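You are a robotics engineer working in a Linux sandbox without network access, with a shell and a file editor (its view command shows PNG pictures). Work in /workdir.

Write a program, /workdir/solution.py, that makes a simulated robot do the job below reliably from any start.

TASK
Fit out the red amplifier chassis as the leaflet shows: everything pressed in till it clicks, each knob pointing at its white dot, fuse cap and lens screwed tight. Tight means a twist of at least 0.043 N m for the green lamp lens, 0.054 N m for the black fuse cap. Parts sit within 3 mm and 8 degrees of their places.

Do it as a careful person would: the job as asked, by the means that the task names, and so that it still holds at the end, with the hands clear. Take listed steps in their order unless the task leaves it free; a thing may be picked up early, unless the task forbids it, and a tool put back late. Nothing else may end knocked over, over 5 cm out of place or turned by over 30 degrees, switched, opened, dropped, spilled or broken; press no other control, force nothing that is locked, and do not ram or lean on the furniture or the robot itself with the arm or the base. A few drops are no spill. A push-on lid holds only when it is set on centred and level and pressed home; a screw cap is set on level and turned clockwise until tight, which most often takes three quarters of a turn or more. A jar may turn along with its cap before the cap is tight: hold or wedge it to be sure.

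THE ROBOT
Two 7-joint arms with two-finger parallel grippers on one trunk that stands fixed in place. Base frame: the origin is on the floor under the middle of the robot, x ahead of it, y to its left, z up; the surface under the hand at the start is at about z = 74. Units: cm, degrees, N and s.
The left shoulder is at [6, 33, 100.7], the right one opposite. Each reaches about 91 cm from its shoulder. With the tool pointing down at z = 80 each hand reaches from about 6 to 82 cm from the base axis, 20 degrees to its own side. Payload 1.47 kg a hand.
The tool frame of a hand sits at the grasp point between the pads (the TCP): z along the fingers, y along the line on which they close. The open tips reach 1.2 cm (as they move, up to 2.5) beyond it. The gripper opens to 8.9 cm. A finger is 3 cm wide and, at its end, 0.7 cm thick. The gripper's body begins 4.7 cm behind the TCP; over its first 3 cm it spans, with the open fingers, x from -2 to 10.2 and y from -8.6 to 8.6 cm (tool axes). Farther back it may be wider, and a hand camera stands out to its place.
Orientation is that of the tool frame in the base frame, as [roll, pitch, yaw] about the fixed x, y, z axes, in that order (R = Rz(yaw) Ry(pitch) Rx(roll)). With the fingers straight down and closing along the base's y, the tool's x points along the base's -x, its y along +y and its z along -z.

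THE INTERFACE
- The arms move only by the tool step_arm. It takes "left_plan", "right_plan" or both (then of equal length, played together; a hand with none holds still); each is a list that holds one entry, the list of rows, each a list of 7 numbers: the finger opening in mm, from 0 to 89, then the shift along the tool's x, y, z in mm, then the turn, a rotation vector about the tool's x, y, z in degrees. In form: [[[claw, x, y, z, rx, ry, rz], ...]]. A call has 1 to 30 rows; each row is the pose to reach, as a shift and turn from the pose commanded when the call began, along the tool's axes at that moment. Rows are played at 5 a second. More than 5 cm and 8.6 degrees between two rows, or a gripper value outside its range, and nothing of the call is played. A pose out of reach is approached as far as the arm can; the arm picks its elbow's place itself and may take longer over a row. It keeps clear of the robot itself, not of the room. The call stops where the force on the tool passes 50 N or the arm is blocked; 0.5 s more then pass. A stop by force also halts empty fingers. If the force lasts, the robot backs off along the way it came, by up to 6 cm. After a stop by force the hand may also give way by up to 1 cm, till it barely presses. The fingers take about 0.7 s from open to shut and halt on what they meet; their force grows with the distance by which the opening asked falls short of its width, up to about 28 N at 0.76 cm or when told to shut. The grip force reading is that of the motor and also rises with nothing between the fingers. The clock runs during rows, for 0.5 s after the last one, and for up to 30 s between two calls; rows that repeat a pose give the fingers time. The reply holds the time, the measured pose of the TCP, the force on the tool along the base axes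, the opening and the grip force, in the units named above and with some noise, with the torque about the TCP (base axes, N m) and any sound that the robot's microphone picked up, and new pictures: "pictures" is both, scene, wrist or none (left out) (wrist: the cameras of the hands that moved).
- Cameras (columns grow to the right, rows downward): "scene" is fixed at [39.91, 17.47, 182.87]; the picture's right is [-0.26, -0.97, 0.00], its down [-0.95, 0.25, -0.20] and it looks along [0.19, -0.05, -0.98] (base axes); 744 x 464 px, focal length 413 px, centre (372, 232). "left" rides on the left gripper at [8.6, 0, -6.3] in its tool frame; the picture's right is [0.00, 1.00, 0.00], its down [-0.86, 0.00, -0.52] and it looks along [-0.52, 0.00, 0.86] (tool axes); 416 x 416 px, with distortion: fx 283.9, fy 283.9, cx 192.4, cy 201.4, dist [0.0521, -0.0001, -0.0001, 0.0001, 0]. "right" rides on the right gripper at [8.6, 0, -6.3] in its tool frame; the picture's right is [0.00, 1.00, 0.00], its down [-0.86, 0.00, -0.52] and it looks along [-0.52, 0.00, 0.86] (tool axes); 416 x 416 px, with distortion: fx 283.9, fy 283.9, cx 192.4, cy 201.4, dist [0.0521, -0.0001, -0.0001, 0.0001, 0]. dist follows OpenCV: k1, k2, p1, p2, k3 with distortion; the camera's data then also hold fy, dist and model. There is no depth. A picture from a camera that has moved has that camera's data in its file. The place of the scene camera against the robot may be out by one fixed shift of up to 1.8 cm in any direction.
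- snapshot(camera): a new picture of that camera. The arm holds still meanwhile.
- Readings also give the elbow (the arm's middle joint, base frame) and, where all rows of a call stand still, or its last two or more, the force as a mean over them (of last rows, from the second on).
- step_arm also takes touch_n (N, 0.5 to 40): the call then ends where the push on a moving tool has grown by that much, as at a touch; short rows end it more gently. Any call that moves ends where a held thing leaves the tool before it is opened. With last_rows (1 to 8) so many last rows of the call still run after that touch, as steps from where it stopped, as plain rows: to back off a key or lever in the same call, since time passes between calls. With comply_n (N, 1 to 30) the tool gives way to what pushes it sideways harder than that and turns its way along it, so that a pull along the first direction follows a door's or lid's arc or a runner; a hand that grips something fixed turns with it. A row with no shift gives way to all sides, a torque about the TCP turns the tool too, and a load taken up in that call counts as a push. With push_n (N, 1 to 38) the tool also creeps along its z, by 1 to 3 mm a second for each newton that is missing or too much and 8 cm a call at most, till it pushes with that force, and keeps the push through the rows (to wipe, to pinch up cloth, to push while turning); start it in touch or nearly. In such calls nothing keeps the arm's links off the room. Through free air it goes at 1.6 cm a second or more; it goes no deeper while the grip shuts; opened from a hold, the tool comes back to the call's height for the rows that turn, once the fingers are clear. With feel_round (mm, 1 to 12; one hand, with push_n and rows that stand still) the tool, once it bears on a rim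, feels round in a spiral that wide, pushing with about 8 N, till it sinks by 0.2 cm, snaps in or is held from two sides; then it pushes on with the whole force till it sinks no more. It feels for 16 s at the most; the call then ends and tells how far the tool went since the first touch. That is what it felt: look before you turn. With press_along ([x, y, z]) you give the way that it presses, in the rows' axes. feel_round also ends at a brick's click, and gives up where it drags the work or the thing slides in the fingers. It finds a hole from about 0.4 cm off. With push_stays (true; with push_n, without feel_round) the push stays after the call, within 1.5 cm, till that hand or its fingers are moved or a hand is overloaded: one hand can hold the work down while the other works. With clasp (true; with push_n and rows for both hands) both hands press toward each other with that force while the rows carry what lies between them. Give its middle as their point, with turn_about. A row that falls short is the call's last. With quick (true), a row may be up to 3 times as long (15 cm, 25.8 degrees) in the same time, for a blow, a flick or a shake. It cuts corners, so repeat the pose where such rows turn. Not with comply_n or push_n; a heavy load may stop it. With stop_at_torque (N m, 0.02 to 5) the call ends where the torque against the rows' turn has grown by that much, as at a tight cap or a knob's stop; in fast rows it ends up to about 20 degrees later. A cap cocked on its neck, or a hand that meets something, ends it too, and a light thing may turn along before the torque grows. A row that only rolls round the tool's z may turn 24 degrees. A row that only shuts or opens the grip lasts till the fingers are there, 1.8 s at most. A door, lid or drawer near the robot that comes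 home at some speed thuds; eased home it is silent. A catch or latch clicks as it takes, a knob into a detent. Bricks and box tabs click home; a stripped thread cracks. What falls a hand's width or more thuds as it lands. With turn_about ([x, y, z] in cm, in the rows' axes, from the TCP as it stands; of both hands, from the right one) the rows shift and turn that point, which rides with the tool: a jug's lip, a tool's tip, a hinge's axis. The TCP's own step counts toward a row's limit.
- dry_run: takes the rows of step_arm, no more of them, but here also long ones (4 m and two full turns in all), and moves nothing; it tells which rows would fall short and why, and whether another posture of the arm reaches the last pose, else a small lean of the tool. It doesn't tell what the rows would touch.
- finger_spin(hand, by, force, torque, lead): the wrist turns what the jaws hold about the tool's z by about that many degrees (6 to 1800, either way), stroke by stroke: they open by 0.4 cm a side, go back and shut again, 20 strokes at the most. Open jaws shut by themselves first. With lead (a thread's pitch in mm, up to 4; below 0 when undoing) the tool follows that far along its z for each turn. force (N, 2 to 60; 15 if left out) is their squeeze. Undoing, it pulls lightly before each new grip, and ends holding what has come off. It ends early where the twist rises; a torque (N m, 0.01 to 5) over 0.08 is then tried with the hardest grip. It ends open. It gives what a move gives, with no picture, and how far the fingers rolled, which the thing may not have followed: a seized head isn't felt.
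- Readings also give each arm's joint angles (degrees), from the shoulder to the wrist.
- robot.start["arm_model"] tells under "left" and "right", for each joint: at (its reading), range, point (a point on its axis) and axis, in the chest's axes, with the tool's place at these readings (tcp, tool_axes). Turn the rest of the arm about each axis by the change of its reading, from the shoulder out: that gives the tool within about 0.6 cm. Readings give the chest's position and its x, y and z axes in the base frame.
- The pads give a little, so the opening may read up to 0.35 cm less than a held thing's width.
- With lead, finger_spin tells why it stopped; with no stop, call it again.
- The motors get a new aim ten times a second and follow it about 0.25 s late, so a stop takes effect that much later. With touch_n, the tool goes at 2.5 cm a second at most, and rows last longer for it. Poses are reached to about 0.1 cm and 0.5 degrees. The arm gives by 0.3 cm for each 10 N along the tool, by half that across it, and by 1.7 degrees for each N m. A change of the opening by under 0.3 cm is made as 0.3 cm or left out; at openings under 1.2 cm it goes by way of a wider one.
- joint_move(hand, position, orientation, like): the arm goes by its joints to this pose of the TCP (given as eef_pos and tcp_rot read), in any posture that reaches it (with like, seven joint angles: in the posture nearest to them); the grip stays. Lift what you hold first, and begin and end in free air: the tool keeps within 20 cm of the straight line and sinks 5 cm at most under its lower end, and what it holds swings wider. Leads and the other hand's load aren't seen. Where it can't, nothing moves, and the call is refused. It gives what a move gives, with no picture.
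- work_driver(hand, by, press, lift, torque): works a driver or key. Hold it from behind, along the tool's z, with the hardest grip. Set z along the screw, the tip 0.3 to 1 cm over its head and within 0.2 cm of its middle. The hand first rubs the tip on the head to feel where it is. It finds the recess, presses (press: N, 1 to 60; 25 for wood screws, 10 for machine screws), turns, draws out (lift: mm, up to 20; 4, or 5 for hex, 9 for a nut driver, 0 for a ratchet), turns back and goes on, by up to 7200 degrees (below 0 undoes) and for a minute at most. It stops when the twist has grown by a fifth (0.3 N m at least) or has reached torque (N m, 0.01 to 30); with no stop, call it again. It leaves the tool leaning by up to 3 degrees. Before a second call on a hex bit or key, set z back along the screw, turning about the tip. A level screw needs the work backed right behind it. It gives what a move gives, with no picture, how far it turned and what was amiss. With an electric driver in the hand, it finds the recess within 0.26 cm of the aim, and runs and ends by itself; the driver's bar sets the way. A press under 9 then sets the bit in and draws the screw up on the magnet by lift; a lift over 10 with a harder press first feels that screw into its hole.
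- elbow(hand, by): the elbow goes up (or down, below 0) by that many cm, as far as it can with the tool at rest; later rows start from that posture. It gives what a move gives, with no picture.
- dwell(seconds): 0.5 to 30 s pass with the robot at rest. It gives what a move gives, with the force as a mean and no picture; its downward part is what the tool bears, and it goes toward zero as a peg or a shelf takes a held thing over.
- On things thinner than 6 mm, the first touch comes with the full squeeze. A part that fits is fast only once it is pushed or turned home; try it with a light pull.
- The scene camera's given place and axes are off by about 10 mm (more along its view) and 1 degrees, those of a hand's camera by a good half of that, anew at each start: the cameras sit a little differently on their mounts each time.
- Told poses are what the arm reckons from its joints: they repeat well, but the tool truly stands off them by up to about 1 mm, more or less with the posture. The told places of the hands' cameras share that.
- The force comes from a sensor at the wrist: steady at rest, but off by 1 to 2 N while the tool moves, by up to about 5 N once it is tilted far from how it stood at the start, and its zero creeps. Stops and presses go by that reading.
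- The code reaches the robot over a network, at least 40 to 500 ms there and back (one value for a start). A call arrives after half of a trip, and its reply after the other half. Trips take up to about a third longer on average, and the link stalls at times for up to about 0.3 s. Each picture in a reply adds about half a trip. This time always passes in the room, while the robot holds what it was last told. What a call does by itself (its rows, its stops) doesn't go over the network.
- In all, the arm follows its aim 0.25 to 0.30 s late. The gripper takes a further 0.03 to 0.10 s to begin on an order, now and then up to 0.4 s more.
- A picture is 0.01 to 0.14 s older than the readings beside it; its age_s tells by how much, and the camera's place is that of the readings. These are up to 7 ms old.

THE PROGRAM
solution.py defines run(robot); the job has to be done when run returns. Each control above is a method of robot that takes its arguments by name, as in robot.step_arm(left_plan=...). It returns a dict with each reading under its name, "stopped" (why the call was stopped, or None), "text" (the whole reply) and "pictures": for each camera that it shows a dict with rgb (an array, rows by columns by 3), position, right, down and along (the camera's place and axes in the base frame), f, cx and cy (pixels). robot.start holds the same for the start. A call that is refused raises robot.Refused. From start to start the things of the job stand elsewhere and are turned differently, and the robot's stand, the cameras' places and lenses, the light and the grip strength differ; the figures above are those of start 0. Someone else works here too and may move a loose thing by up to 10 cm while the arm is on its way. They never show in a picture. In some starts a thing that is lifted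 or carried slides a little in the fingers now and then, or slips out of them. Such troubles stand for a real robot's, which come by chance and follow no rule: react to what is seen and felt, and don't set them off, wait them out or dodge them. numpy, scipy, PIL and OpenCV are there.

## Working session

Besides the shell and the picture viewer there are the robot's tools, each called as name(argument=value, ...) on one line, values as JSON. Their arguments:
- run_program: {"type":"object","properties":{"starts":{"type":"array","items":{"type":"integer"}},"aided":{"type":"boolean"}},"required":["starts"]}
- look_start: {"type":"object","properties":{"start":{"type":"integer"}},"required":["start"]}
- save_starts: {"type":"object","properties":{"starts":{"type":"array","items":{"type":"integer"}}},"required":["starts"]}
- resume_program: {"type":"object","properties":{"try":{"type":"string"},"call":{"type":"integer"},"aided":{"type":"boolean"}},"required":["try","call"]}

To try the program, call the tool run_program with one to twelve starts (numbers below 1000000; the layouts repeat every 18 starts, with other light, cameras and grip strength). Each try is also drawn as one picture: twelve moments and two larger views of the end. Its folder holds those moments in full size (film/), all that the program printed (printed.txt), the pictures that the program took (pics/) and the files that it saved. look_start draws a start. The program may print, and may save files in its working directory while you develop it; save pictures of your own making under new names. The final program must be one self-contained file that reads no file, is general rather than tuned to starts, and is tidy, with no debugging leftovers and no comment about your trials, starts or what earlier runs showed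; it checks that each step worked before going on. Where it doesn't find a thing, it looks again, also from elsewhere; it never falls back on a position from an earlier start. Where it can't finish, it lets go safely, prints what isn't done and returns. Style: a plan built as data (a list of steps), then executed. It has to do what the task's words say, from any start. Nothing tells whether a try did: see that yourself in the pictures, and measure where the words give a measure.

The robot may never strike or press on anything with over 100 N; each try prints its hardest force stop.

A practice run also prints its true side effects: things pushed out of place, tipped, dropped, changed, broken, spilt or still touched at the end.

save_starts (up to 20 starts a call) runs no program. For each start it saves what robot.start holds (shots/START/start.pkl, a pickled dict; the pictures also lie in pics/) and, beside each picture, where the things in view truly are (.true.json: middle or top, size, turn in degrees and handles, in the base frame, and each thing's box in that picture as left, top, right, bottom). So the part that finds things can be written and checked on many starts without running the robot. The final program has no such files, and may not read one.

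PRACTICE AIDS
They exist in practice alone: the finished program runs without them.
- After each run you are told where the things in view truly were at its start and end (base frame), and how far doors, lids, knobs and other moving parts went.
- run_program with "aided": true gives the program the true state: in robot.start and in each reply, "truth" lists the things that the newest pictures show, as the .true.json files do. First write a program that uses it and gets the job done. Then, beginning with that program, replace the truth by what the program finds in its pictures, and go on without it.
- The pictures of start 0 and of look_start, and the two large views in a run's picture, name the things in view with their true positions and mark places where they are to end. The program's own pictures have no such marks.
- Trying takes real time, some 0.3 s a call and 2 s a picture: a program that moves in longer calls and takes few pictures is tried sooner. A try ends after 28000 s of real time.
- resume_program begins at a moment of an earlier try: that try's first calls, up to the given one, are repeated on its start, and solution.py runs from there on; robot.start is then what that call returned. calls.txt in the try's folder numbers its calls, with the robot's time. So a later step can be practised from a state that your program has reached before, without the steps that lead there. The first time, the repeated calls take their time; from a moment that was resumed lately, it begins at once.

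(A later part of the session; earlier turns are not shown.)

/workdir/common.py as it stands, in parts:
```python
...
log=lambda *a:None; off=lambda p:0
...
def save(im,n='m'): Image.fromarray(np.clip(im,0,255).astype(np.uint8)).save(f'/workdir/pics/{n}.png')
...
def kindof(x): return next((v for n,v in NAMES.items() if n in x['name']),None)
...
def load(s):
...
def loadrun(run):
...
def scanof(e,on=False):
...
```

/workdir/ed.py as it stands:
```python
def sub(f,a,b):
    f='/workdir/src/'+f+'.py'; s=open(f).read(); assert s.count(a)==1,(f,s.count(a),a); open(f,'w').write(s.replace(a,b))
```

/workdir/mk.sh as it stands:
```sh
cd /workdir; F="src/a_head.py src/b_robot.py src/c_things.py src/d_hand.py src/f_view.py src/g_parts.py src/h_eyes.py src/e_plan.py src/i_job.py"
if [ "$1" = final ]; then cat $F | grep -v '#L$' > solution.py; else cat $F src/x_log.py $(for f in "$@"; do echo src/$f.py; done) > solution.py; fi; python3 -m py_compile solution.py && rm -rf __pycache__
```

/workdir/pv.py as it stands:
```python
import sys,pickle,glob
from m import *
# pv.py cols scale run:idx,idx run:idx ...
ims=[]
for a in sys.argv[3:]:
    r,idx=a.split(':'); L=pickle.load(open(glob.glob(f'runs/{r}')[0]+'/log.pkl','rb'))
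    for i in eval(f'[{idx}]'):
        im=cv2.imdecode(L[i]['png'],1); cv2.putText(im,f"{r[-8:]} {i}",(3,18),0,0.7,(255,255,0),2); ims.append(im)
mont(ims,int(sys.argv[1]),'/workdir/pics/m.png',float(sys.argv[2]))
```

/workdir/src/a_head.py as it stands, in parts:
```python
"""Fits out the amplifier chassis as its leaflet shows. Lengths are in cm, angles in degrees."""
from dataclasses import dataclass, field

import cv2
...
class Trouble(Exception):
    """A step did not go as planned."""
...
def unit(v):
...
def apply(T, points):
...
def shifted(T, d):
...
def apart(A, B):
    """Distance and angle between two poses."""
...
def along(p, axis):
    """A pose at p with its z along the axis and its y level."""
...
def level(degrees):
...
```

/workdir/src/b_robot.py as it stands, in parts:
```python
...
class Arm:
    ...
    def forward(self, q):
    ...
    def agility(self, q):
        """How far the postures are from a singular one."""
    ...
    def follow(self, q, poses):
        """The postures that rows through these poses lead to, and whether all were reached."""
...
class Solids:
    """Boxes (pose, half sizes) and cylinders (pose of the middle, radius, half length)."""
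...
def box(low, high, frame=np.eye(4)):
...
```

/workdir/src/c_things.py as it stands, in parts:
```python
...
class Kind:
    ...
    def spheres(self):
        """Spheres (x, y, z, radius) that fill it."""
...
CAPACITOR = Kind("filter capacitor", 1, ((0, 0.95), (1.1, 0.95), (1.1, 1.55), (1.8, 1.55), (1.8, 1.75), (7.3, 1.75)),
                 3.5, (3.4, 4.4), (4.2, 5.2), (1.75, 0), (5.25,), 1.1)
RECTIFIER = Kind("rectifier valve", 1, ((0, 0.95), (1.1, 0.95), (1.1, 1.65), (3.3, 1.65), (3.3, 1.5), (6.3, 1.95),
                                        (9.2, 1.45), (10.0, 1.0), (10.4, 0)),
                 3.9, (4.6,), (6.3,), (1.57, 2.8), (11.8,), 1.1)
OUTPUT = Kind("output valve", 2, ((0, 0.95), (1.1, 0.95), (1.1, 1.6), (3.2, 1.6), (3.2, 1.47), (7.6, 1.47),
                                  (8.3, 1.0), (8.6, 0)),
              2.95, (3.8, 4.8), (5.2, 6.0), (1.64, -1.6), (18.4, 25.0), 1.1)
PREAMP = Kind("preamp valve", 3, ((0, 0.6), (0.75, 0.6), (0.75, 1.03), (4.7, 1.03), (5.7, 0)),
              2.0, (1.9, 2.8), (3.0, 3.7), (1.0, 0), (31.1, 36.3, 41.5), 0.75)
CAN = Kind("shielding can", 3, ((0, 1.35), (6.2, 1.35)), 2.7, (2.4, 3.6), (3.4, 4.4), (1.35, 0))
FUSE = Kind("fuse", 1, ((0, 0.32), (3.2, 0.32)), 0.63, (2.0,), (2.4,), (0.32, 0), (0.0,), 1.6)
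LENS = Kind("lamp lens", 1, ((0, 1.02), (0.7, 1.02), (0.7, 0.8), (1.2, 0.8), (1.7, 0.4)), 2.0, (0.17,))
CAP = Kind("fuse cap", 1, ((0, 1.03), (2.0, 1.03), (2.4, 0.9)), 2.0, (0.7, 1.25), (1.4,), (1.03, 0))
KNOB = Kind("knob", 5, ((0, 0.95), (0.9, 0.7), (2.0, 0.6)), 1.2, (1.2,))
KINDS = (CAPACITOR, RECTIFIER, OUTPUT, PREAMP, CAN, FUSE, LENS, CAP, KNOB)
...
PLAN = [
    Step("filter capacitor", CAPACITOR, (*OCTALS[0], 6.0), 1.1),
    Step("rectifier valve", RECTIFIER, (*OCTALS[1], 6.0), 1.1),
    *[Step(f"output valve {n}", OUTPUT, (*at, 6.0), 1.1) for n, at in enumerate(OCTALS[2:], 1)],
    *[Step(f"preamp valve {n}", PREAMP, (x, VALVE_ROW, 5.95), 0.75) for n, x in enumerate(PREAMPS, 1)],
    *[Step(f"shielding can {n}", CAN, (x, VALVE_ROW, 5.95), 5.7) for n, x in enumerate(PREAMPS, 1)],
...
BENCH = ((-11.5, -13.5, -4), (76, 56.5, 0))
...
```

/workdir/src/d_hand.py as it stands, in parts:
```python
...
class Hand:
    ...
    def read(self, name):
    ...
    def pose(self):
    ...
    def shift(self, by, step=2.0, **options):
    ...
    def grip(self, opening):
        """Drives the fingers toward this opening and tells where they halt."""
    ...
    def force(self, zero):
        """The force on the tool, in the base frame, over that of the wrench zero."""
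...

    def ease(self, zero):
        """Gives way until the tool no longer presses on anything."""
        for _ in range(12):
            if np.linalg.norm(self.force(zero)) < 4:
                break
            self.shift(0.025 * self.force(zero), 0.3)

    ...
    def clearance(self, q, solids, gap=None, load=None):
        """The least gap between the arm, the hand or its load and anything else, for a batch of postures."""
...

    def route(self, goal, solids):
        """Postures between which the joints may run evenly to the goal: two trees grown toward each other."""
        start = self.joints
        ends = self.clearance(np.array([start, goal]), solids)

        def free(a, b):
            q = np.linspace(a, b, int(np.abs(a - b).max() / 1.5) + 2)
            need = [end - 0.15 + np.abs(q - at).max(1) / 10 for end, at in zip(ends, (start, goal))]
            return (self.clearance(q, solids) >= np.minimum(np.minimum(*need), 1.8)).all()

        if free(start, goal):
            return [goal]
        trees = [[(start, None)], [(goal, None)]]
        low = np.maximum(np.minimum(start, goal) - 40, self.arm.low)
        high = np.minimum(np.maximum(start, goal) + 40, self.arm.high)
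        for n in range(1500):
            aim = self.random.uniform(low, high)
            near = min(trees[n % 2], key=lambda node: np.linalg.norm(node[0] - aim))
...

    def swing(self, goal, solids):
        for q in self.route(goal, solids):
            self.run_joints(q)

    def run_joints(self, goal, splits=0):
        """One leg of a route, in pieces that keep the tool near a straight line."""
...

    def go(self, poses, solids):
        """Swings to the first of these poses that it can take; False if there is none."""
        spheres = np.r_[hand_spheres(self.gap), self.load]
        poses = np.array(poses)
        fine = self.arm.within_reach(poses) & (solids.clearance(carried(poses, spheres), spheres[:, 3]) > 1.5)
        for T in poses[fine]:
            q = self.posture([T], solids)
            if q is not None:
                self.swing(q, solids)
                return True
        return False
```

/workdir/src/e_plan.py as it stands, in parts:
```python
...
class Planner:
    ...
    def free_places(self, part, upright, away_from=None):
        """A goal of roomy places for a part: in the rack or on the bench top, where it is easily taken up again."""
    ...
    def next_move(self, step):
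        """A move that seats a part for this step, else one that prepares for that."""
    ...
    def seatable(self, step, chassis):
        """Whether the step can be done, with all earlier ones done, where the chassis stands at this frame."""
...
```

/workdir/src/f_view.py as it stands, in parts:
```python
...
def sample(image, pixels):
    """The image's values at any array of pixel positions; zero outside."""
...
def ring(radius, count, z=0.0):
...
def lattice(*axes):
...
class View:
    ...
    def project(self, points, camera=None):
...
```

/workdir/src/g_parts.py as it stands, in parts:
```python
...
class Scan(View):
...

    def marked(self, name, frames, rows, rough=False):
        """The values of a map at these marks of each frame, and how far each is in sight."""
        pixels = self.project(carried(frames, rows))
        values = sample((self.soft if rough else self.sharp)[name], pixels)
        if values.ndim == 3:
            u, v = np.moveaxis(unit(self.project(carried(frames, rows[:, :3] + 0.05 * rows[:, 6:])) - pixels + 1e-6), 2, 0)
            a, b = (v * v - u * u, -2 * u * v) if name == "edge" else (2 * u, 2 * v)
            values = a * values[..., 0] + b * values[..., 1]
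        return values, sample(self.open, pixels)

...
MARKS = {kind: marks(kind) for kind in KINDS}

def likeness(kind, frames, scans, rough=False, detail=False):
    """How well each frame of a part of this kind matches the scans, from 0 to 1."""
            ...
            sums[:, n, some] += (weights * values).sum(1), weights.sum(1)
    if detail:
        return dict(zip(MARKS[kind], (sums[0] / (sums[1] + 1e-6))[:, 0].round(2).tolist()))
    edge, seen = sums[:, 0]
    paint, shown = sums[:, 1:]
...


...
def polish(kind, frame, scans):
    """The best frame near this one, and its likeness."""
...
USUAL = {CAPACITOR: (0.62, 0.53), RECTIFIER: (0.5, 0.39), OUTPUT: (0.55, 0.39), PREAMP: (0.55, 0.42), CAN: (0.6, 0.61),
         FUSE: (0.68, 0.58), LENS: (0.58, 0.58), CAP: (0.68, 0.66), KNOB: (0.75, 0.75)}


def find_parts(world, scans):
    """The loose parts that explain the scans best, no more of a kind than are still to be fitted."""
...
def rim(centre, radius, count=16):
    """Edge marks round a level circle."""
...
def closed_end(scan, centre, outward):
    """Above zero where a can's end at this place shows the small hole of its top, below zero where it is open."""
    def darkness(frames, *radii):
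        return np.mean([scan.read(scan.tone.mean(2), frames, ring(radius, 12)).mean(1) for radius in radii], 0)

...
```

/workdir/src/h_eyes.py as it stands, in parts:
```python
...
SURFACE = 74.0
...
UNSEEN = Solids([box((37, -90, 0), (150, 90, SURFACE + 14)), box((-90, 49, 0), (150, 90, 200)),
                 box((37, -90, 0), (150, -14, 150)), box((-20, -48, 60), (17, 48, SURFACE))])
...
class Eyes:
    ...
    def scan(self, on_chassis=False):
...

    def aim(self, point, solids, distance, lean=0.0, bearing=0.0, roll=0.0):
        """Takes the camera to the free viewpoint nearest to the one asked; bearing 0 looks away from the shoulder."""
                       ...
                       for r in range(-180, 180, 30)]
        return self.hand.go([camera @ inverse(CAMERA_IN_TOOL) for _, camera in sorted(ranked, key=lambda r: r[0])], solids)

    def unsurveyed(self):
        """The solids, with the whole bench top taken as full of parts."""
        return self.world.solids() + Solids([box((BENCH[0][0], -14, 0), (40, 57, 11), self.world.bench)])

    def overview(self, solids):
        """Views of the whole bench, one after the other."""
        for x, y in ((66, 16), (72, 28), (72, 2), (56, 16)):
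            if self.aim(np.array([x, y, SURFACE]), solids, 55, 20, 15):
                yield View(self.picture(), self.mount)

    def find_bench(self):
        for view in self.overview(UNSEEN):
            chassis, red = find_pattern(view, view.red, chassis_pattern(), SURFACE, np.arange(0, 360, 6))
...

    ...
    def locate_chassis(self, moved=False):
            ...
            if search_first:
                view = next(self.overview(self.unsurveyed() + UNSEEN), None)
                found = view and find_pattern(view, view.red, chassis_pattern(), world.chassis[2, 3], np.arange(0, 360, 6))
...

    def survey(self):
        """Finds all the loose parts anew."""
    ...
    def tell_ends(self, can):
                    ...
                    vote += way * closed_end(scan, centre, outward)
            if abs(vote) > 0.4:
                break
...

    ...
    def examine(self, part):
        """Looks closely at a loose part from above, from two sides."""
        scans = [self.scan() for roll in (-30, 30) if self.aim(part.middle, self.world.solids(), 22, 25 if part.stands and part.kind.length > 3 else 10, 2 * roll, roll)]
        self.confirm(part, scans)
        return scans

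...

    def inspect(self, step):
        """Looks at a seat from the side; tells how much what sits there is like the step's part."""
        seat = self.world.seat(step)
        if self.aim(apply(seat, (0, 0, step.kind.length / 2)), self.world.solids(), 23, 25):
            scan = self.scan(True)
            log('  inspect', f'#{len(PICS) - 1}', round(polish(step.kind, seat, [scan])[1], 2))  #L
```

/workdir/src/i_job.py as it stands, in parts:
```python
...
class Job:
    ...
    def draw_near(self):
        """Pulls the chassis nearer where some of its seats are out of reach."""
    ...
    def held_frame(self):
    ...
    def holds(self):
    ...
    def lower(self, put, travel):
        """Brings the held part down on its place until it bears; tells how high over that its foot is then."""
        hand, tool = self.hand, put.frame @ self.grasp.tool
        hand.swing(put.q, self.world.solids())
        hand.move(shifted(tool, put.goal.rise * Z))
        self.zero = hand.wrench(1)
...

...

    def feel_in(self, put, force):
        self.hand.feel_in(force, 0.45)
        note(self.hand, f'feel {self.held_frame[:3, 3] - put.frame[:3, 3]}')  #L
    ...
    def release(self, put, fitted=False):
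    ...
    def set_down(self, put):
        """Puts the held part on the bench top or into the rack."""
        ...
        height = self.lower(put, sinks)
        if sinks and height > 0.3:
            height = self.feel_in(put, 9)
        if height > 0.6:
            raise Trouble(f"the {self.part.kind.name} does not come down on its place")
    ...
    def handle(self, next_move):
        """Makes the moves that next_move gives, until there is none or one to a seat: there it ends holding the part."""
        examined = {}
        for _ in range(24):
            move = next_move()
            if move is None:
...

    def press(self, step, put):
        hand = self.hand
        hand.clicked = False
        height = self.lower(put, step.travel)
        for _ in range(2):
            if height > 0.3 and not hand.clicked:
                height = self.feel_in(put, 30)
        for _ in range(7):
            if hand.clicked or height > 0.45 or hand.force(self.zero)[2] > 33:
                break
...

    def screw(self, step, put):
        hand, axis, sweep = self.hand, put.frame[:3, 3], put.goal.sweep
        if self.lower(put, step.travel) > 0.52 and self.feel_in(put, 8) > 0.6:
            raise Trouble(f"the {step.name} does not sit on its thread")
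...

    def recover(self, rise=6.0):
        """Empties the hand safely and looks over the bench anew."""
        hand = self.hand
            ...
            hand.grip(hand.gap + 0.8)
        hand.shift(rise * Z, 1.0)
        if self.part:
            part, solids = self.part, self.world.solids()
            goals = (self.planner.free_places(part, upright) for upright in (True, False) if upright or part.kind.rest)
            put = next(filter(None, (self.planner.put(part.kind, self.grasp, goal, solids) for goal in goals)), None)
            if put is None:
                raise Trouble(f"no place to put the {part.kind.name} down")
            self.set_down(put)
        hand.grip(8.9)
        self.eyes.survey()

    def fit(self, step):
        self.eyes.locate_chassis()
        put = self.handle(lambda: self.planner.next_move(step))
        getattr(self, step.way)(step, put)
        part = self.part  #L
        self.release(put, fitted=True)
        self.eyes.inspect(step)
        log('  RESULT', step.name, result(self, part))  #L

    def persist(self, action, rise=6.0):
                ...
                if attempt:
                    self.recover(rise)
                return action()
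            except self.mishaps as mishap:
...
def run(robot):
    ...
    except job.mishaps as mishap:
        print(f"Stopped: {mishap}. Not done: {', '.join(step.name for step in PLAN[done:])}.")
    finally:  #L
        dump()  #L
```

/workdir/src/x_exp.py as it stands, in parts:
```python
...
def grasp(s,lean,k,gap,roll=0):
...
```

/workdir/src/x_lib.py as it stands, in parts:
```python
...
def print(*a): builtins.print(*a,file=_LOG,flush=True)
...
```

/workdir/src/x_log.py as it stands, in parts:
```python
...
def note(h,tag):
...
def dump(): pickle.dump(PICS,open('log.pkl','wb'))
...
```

View /workdir/pics/m.png

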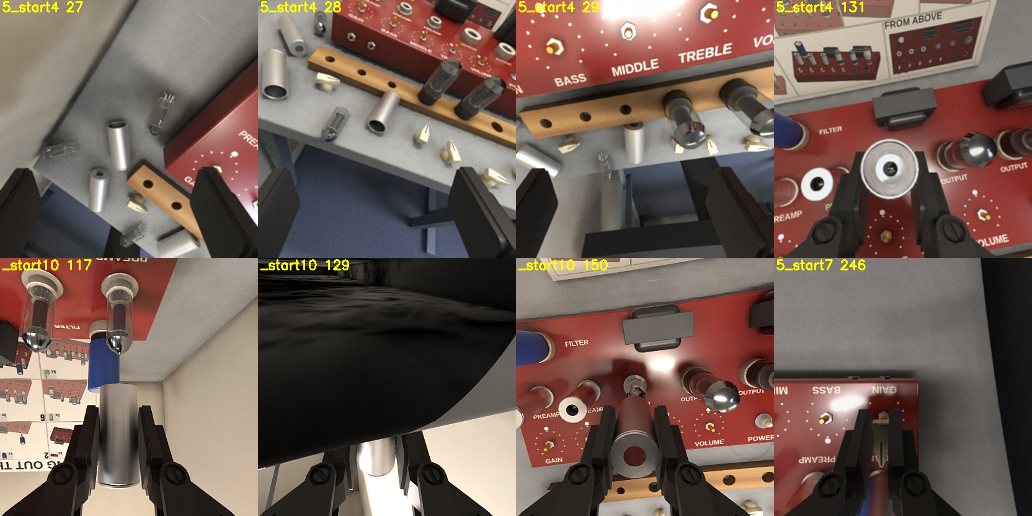

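```bash
cd /workdir && cat > ce.py <<'E'
from common import *
def cases():
    out=[]
    for run in ('025_start4','025_start7','025_start10','021_start18','021_start24','024_start25'):
        L=loadrun(run)
        for i,e in enumerate(L):
            if not e['world'] or len(e['load']) : continue
            cans=[f for k,f,ft in e['world'][2] if KINDS[k] is CAN and abs(f[2,2])<0.5]
            cam=pose(e['pic']['position'],np.c_[e['pic']['right'],e['pic']['down'],e['pic']['along']])
            for f in cans:
                for z,way in ((0,-1),(6.2,1)):
                    c=apply(f,(0,0,z)); d=cam[:3,3]-c
                    if np.linalg.norm(d)<30 and unit(d)@(way*f[:3,2])>0.25 and unit(-d)@cam[:3,2]>0.85:
                        t=[x for x in e['truth'] if kindof(x) is CAN and np.linalg.norm(apply(f,(0,0,3.1))-x['centre'])<0.8]
                        if t: out.append((run,i,e,c,way*f[:3,2],t[0]))
    return out
if __name__=='__main__':
    C=cases(); print(len(C),{k:v for k,v in C[0][5].items() if k not in('box',)})
    pickle.dump(C,open('/tmp/cans.pkl','wb'))
    for run,i,e,c,o,t in C:
        if run=='025_start4' and i<31: print(i,c,o,t['yaw'],t['tilt'],round(closed_end(scanof(e)[0],c,o),2))
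E
python3 ce.py
```

```text
138 {'name': 'silver shielding can', 'centre': [56.0, 38.2, 75.3], 'size': [2.7, 2.7, 6.2], 'yaw': -150.0, 'tilt': 90, 'foot_top_z': [74.0, 76.7]}
25 [53.18 36.56 75.39] [-0.87 -0.5  -0.  ] -150.0 90 -0.97
25 [53.76 23.81 75.39] [-0.99  0.17  0.  ] 171.0 90 0.21
27 [58.57 39.63 75.39] [0.87 0.5  0.  ] -150.0 90 0.48
27 [66.67 42.2  75.39] [ 0.74  0.67 -0.  ] 42.0 90 -0.31
28 [53.18 36.56 75.39] [-0.87 -0.5  -0.  ] -150.0 90 -1.15
28 [53.76 23.81 75.39] [-0.99  0.17  0.  ] 171.0 90 0.27
29 [59.87 22.77 75.39] [ 0.99 -0.17 -0.  ] 171.0 90 0.26
```

```bash
cd /workdir && cat > ce2.py <<'E'
from common import *
C=pickle.load(open('/tmp/cans.pkl','rb')); rows=[]
for run,i,e,c,o,t in C:
    s=scanof(e)[0]; op=level(t['yaw'])@o>0; F=along(c,o); g=lattice(np.linspace(1.8,-1.8,60),np.linspace(-1.8,1.8,60),[0])[:,[0,1,2]]
    F=pose(c,np.c_[Z,np.cross(o,Z),o]); px=s.project(apply(F,g)); im=sample(cv2.imdecode(e['png'],1),px).reshape(60,60,3)*255
    rows.append((op,closed_end(s,c,o),unit(s.camera[:3,3]-c)@o,im,sample(s.open,px).mean()))
pickle.dump(rows,open('/tmp/canrows.pkl','wb'))
out=[]
for op in (True,False):
    R=sorted([r for r in rows if r[0]==op and r[4]>0.9],key=lambda r:r[1]*(-1 if op else 1)); print(op,len(R),np.array([r[1] for r in R[:16]]),np.array([r[2] for r in R[:16]]))
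    out+=[np.hstack([r[3] for r in R[:16]]),np.hstack([r[3] for r in R[16::max(1,(len(R)-16)//16)][:16]]+[R[0][3]*0]*16)[:,:960]]
save(np.vstack(out))
E
python3 ce2.py
```

```text
True 25 [ 0.37  0.28  0.27  0.21  0.   -0.18 -0.19 -0.21 -0.3  -0.31 -0.37 -0.39 -0.4  -0.41 -0.47 -0.49] [0.58 0.59 0.59 0.57 0.9  0.83 0.32 0.34 0.25 0.33 0.34 0.5  0.5  0.31 0.29 0.34]
False 91 [-0.19 -0.16 -0.14 -0.12 -0.11 -0.09 -0.07 -0.06 -0.04 -0.04 -0.01  0.02  0.07  0.1   0.1   0.11] [0.26 0.79 0.26 0.95 0.26 0.31 0.23 0.28 0.24 0.92 0.78 0.32 0.25 0.34 0.24 0.69]
```

View /workdir/pics/m.png

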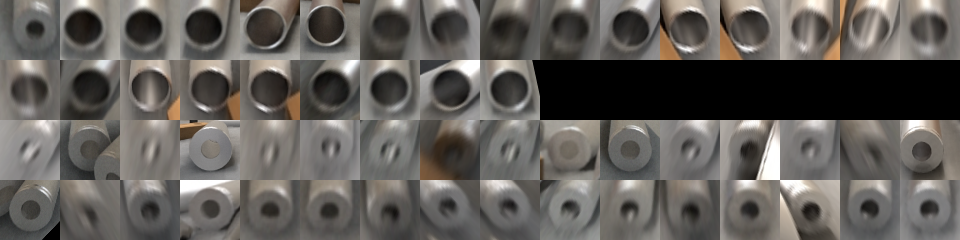

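```bash
cd /workdir && cat > ce3.py <<'E'
from common import *
C=pickle.load(open('/tmp/cans.pkl','rb')); rows=pickle.load(open('/tmp/canrows.pkl','rb'))
offs=lattice(np.linspace(-0.1,0.1,3),np.linspace(-0.15,0.15,3),np.linspace(-0.6,0.6,13)); radii=np.arange(0.1,1.6,0.05); D=[]
for (run,i,e,c,o,t),r in zip(C,rows):
    if r[4]<0.9: continue
    s=scanof(e)[0]; F=along(c,o)@np.array([pose(x) for x in offs]); g=s.tone.mean(2)
    D.append((r[0],r[2],np.array([s.read(g,F,ring(q,16)) for q in radii]),run,i))
pickle.dump(D,open('/tmp/canD.pkl','wb'))
E
python3 ce3.py; cat > ce4.py <<'E'
from common import *
D=pickle.load(open('/tmp/canD.pkl','rb')); R=lambda q:int(round((q-0.1)/0.05))
def f(A,qs,a,b,c,d):
    sm=np.quantile(A[R(b)]-A[R(a)],qs,axis=1).max(); lg=np.quantile(A[R(d)]-A[R(c)],qs,axis=1).max(); return sm,lg
for par in ((0.25,.4,.7,1.0,1.3),(0.25,.35,.75,.95,1.25),(0.4,.4,.7,1.0,1.3),(0.12,.4,.7,1.0,1.3),(0.25,.4,.7,1.1,1.3)):
    v=np.array([f(d[2],*par) for d in D]); op=np.array([d[0] for d in D]); cs=np.array([d[1] for d in D]); x=v[:,0]-v[:,1]
    print(par,'open',np.sort(x[op])[::-1][:7],'closed',np.sort(x[~op])[:7], 'cos>.4 closed',np.sort(x[~op&(cs>.4)])[:4])
E
python3 ce4.py
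```

```text
(0.25, 0.4, 0.7, 1.0, 1.3) open [ 0.28  0.07  0.04  0.   -0.11 -0.17 -0.18] closed [-0.12 -0.02 -0.01 -0.   -0.    0.01  0.01] cos>.4 closed [-0.12 -0.    0.06  0.08]
(0.25, 0.35, 0.75, 0.95, 1.25) open [ 0.49  0.13  0.05  0.03 -0.13 -0.17 -0.19] closed [-0.02 -0.01 -0.   -0.    0.    0.    0.02] cos>.4 closed [-0.02  0.    0.06  0.1 ]
(0.4, 0.4, 0.7, 1.0, 1.3) open [ 0.3  -0.07 -0.08 -0.17 -0.18 -0.29 -0.31] closed [-0.06 -0.06 -0.01  0.    0.01  0.02  0.05] cos>.4 closed [-0.06 -0.01  0.06  0.08]
(0.12, 0.4, 0.7, 1.0, 1.3) open [ 0.33  0.12  0.08  0.06  0.06 -0.06 -0.08] closed [-0.09 -0.02 -0.02 -0.    0.    0.    0.01] cos>.4 closed [-0.09  0.    0.04  0.04]
(0.25, 0.4, 0.7, 1.1, 1.3) open [ 0.31  0.18  0.16  0.09 -0.   -0.06 -0.06] closed [-0.03 -0.    0.    0.01  0.02  0.02  0.02] cos>.4 closed [-0.03  0.02  0.04  0.09]
```

```bash
cd /workdir && cat > vi.py <<'E'
from common import *
import re
res={}
for run in sys.argv[1:]:
    L=loadrun(run); txt=open(glob.glob(f'runs/{run}')[0]+'/log.txt').read(); idx=[int(x) for x in re.findall(r'inspect #(\d+)',txt)]
    for i in idx+[i-1 for i in idx]+[i+1 for i in idx if i+1<len(L)]:
        e=L[i]; s,W=scanof(e,True)
        for st in PLAN:
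            seat=W.seat(st); mid=apply(seat,(0,0,st.kind.length/2)); d=mid-s.camera[:3,3]
            if unit(d)@s.camera[:3,2]<0.88 or not 15<np.linalg.norm(d)<32 or sample(s.open,s.project(apply(seat,st.kind.spheres[:,:3]))).mean()<0.95 or unit(d)[2]>-0.6: continue
            there=[p for p in W.parts if p.fitted and np.linalg.norm(p.frame[:2,3]-seat[:2,3])<0.5]
            if st.kind in (PREAMP,FUSE) and len(there)>1: continue
            has=any(p.kind is st.kind for p in there)
            if len(e['load']) and not has and apart(e['pose'],seat)[0]<14: continue
            f,sc=polish(st.kind,seat,[s]); res.setdefault(st.kind.name,[]).append((has,unit(d)@s.camera[:3,2]>0.995,sc,*apart(f,seat)))
for k,v in res.items():
    v=np.array(v,float); a=v[(v[:,0]==1)]; b=v[v[:,0]==0]
    print(f'{k:17s} aimed',np.sort(a[a[:,1]==1][:,2])[:3],'any',len(a),np.quantile(a[:,2],(0,.1,.5)),'off',np.quantile(a[:,3],(.5,1)),np.quantile(a[:,4],(.5,1)),'| empty',len(b),np.sort(b[:,2])[::-1][:3])
E
OMP_NUM_THREADS=1 python3 vi.py 025_start10 025_start4 025_start7
```

```text
filter capacitor  aimed [0.45 0.45 0.51] any 23 [0.09 0.32 0.59] off [0.06 0.38] [0. 0.] | empty 0 []
preamp valve      aimed [0.23 0.28 0.29] any 50 [0.22 0.29 0.36] off [0.06 0.54] [0. 0.] | empty 48 [0.42 0.42 0.41]
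shielding can     aimed [0.55 0.57 0.57] any 52 [0.42 0.52 0.56] off [0.03 0.12] [0. 0.] | empty 87 [0.61 0.6  0.59]
rectifier valve   aimed [0.39 0.45 0.47] any 12 [0.21 0.26 0.45] off [0.19 0.48] [0. 0.] | empty 0 []
fuse              aimed [0.57 0.59] any 7 [0.19 0.27 0.45] off [0.08 0.1 ] [0. 0.] | empty 7 [0.37 0.36 0.35]
lamp lens         aimed [0.65 0.69] any 7 [0.57 0.59 0.63] off [0.22 0.49] [0. 0.] | empty 10 [0.29 0.28 0.28]
fuse cap          aimed [0.55 0.63] any 2 [0.55 0.56 0.59] off [0.05 0.08] [0. 0.] | empty 11 [0.44 0.4  0.38]
output valve      aimed [0.24 0.3  0.3 ] any 45 [0.24 0.31 0.38] off [0.06 0.27] [0. 0.] | empty 9 [0.11 0.11 0.11]
knob              aimed [0.7  0.7  0.71] any 26 [0.57 0.66 0.72] off [0.07 0.13] [0.63 1.87] | empty 254 [0.31 0.31 0.31]
```

```bash
cd /workdir && sed -i 's/idx+\[i-1 for i in idx\]+/idx+/' vi.py && OMP_NUM_THREADS=1 python3 vi.py 025_start10 025_start4 025_start7 | grep "preamp\|can\|cap " ; python3 pv.py 4 0.6 025_start10:102,118,157,163 025_start7:110,120,175,241
```

```text
preamp valve      aimed [0.29 0.32 0.34] any 41 [0.29 0.33 0.37] off [0.06 0.43] [0. 0.] | empty 48 [0.42 0.42 0.41]
shielding can     aimed [0.55 0.57 0.57] any 49 [0.42 0.52 0.56] off [0.03 0.12] [0. 0.] | empty 85 [0.61 0.6  0.59]
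fuse cap          aimed [0.55 0.63] any 2 [0.55 0.56 0.59] off [0.05 0.08] [0. 0.] | empty 10 [0.44 0.4  0.38]
```

View /workdir/pics/m.png

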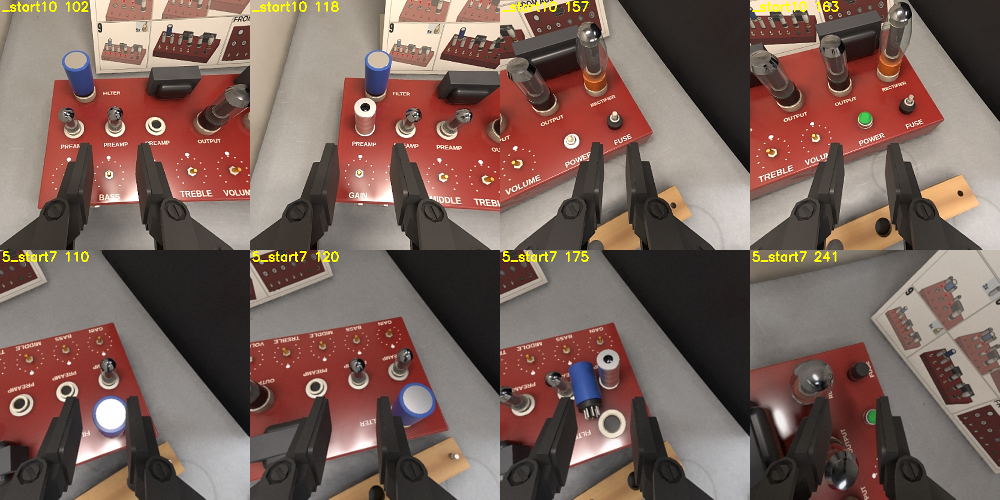

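```bash
cd /workdir && python3 - <<'E'
from ed import sub
# ---- hand: several sets of solids, climb before a swing
sub('d_hand','''        start = self.joints
        ends = self.clearance(np.array([start, goal]), solids)

        def free(a, b):
            q = np.linspace(a, b, int(np.abs(a - b).max() / 1.5) + 2)
            need = [end - 0.15 + np.abs(q - at).max(1) / 10 for end, at in zip(ends, (start, goal))]
            return (self.clearance(q, solids) >= np.minimum(np.minimum(*need), 1.8)).all()
''','''        start = self.joints
        ends = [self.clearance(np.array([start, goal]), group) for group in groups]

        def free(a, b):
            q = np.linspace(a, b, int(np.abs(a - b).max() / 1.5) + 2)
            slack = np.abs(q[:, None] - [start, goal]).max(2) / 10 - 0.15
            return all((self.clearance(q, group) >= np.minimum((end + slack).min(1), 1.8)).all() for group, end in zip(groups, ends))
''')
sub('d_hand','def route(self, goal, solids):','def route(self, goal, groups):')
sub('d_hand','''    def swing(self, goal, solids):
        for q in self.route(goal, solids):
            self.run_joints(q)
''','''    def climb(self, groups):
        """Goes straight up out of a tight place, as far as that helps."""
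        q, rooms = self.joints, []
        for height in range(15):
            way, fine = self.arm.follow(q, [shifted(self.arm.forward(self.joints)[0], height * Z)])
            q, room = way[0, 0], np.array([self.clearance(way[0], group)[0] for group in groups])
            if height and (not fine[0] or self.arm.agility(q)[0] < 2 or room[0] < min(rooms[0][0] - 0.2, 1)):
                break
            rooms.append(room)
        least = np.min(rooms, 1)
        height = np.argmax(least >= min(1.5, least.max() - 0.2))
        if height:
            self.shift(height * Z, 1.5)

    def swing(self, goal, *groups):
        """Goes to a posture, round the first group of solids and as far as may be round the others."""
        if np.abs(goal - self.joints).max() > 3:
            self.climb(groups)
        for q in self.route(goal, groups):
            self.run_joints(q)
''')
sub('d_hand','''    def go(self, poses, solids):
        """Swings to the first of these poses that it can take; False if there is none."""
''','''    def go(self, poses, *groups):
        """Swings to the first of these poses that it can take; False if there is none."""
        solids = sum(groups, Solids())
''')
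sub('d_hand','                self.swing(q, solids)\n','                self.swing(q, *groups)\n')
sub('d_hand','''    def ease(self, zero):''','''    def bear_down(self, zero, centre):
        """Presses a little harder, straight down over this point."""
        aside = 0.02 * self.force(zero) + 0.5 * (centre - self.pose[:3, 3])
        self.shift((*aside[:2], -0.25), 0.15)

    def ease(self, zero):''')
# ---- eyes
sub('h_eyes','for _, camera in sorted(ranked, key=lambda r: r[0])], solids)','for _, camera in sorted(ranked, key=lambda r: r[0])], *groups)')
sub('h_eyes','def aim(self, point, solids, distance','def aim(self, point, groups, distance')
sub('h_eyes','''        """The solids, with the whole bench top taken as full of parts."""
        return self.world.solids() + Solids([box((BENCH[0][0], -14, 0), (40, 57, 11), self.world.bench)])''','''        """The known solids, and the whole bench top taken as full of parts."""
        return [self.world.solids(), Solids([box((BENCH[0][0], -14, 0), (40, 57, 11), self.world.bench)])]''')
sub('h_eyes','def overview(self, solids):','def overview(self, groups):')
sub('h_eyes','np.array([x, y, SURFACE]), solids, 55','np.array([x, y, SURFACE]), groups, 55')
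sub('h_eyes','self.overview(UNSEEN)','self.overview([UNSEEN])')
sub('h_eyes','self.unsurveyed() + UNSEEN','self.unsurveyed() + [UNSEEN]')
sub('h_eyes','''        scans = [self.scan() for roll in (-30, 30) if self.aim(part.middle, self.world.solids(), 22, 25 if part.stands and part.kind.length > 3 else 10, 2 * roll, roll)]
''','''        lean = 25 if part.stands and part.kind.length > 3 else 10
        scans = [self.scan() for roll in (-30, 30) if self.aim(part.middle, [self.world.solids()], 22, lean, 2 * roll, roll)]
''')
s=open('src/h_eyes.py').read(); a=s.index('    def inspect(self')
s=s[:a]+'''    def inspect(self, step):
        """Looks at a seat, from up to three sides; Trouble unless the step's part sits there as it should."""
        seat = self.world.seat(step)
        for bearing in (0, 70, -70):
            if self.aim(apply(seat, (0, 0, step.kind.length / 2)), self.unsurveyed(), 23, 25, bearing):
                frame, score = polish(step.kind, seat, [self.scan(on_chassis=True)])
                log('  inspect', f'#{len(PICS) - 1}', round(score, 2), np.round(apart(frame, seat), 2))  #L
                if score > SEATED[step.kind] and apart(frame, seat)[1] < 5:
                    return
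        raise Trouble(f"the {step.name} does not sit in its place")
'''
open('src/h_eyes.py','w').write(s)
sub('h_eyes','''            if abs(vote) > 0.4:''','''            if abs(vote) > 0.3:''')
sub('g_parts','''         FUSE: (0.68, 0.58), LENS: (0.58, 0.58), CAP: (0.68, 0.66), KNOB: (0.75, 0.75)}
''','''         FUSE: (0.68, 0.58), LENS: (0.58, 0.58), CAP: (0.68, 0.66), KNOB: (0.75, 0.75)}
# The least likeness of a part that sits in its place on the chassis.
SEATED = {CAPACITOR: 0.25, RECTIFIER: 0.2, OUTPUT: 0.17, PREAMP: 0.2, CAN: 0.4, FUSE: 0.42, LENS: 0.4, CAP: 0.45, KNOB: 0.45}
''')
s=open('src/g_parts.py').read(); a=s.index('    def darkness(frames')
s=s[:a]+'''    frames = along(centre, outward) @ [pose(d) for d in lattice((-0.1, 0, 0.1), (-0.15, 0, 0.15), np.linspace(-0.6, 0.6, 13))]
    hole, lid, bore, wall = (scan.read(scan.tone.mean(2), frames, ring(radius, 16)) for radius in (0.4, 0.7, 1.0, 1.3))
    return np.quantile(lid - hole, 0.45, 1).max() - np.quantile(wall - bore, 0.45, 1).max() + 0.05
'''
open('src/g_parts.py','w').write(s)
sub('g_parts','''    if detail:
        return dict(zip(MARKS[kind], (sums[0] / (sums[1] + 1e-6))[:, 0].round(2).tolist()))
''','')
sub('g_parts','rough=False, detail=False','rough=False')
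# ---- job
s=open('src/i_job.py').read(); a=s.index('    def press(self'); b=s.index('    def screw(self')
s=s[:a]+'''    def push(self, put, force):
        """Presses the held part down with up to this force, and with half of it while it is still on a rim."""
        hand, centre = self.hand, (self.hand.pose[:3, 3] + (put.frame @ self.grasp.tool)[:3, 3]) / 2
        for _ in range(22):
            height = self.height(put)
            if hand.clicked or not -0.7 < height < 2 or hand.force(self.zero)[2] > force * (0.5 if height > 0.6 else 1):
                break
            hand.bear_down(self.zero, centre)
            note(hand, f'push {self.held_frame[:3, 3] - put.frame[:3, 3]}')  #L
        return self.height(put)

    def press(self, step, put):
        hand = self.hand
        hand.clicked = False
        self.lower(put, step.travel)
        for attempt in range(4):
            if attempt:
                hand.ease(self.zero)
                self.feel_in(put)
            self.push(put, 34)
            if hand.clicked:
                return
        raise Trouble(f"the {step.name} does not click home")

    def drop(self, step, put):
        if self.lower(put, step.travel) > 0.8 and self.feel_in(put) > 0.8:
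            raise Trouble(f"the {step.name} does not go into its holder")

'''+s[b:]
open('src/i_job.py','w').write(s)
sub('i_job','''    def feel_in(self, put, force):
        self.hand.feel_in(force, 0.45)''','''    def feel_in(self, put):
        self.hand.feel_in(9, 0.45)''')
sub('i_job','self.feel_in(put, 8)','self.feel_in(put)')
sub('i_job','''        if sinks and height > 0.3:
            height = self.feel_in(put, 9)
        if height > 0.6:''','''        for _ in range(2):
            if sinks and height > 0.45:
                self.feel_in(put)
                height = self.push(put, 14)
        if height > (0.45 if sinks else 1.0):''')
sub('i_job','''        hand, tool = self.hand, put.frame @ self.grasp.tool
''','''        hand, tool = self.hand, put.frame @ self.grasp.tool
        hand.clicked = False
''')
sub('i_job','''        hand = self.hand
        hand.clicked = False
        self.lower(''','''        hand = self.hand
        self.lower(''')
sub('i_job','for _ in range(24):\n            move','for _ in range(20):\n            move')
sub('i_job','''        hand.shift(rise * Z, 1.0)
        if self.part:
            part, solids = self.part, self.world.solids()
            goals = (self.planner.free_places(part, upright) for upright in (True, False) if upright or part.kind.rest)
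''','''        hand.shift(rise * Z, 1.0)
        if self.part and self.holds():
            part, solids = self.part, self.world.solids()
            goals = (self.planner.free_places(part, upright) for upright in (False, True) if upright or part.kind.rest)
''')
sub('i_job','''            self.set_down(put)
        hand.grip(8.9)
        self.eyes.survey()
''','''            self.set_down(put)
        self.part, hand.load = None, np.zeros((0, 4))
        hand.climb(self.eyes.unsurveyed())
        hand.grip(8.9)
''')
sub('i_job','''"""Empties the hand safely and looks over the bench anew."""''','''"""Empties the hand safely and lifts it clear."""''')
sub('i_job','def recover(self, rise=6.0):','def let_go(self, rise):')
sub('i_job','''                    self.recover(rise)
''','''                    self.let_go(rise)
                    self.eyes.survey()
''')
sub('i_job','''        put = self.handle(lambda: self.planner.next_move(step))
        getattr(self, step.way)(step, put)
        part = self.part  #L
        self.release(put, fitted=True)
        self.eyes.inspect(step)
''','''        if not self.planner.seatable(step, self.world.chassis):
            self.draw_near()
        put = self.handle(lambda: self.planner.next_move(step))
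        getattr(self, step.way)(step, put)
        part = self.part
        self.release(put, fitted=True)
        try:
            self.eyes.inspect(step)
        except Trouble:
            part.fitted = False
            raise
''')
sub('i_job','''        print(f"Stopped: {mishap}. Not done: {', '.join(step.name for step in PLAN[done:])}.")
''','''        print(f"Stopped: {mishap}. Not done: {', '.join(step.name for step in PLAN[done:])}.")
        if job.planner:
            with suppress(*job.mishaps):
                job.let_go(8)
''')
sub('a_head','from dataclasses import dataclass, field\n','from contextlib import suppress\nfrom dataclasses import dataclass\n')
E
grep -n "field(" src/[a-i]_*.py; sh mk.sh; python3 - <<'E'
import os; os.chdir('/workdir')
from common import *
C=pickle.load(open('/tmp/cans.pkl','rb')); rows=pickle.load(open('/tmp/canrows.pkl','rb'))
v=np.array([(r[0],closed_end(scanof(e)[0],c,o),r[2]) for (run,i,e,c,o,t),r in zip(C,rows) if r[4]>0.9])
print(np.sort(v[v[:,0]==1][:,1])[::-1][:8],np.sort(v[v[:,0]==0][:,1])[:8],np.median(v[v[:,0]==0][:,1]))
E
```

```text
[ 0.36 -0.01 -0.05 -0.12 -0.12 -0.21 -0.27 -0.29] [-0.03 -0.01  0.06  0.07  0.11  0.11  0.11  0.14] 0.5892919898033142
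```

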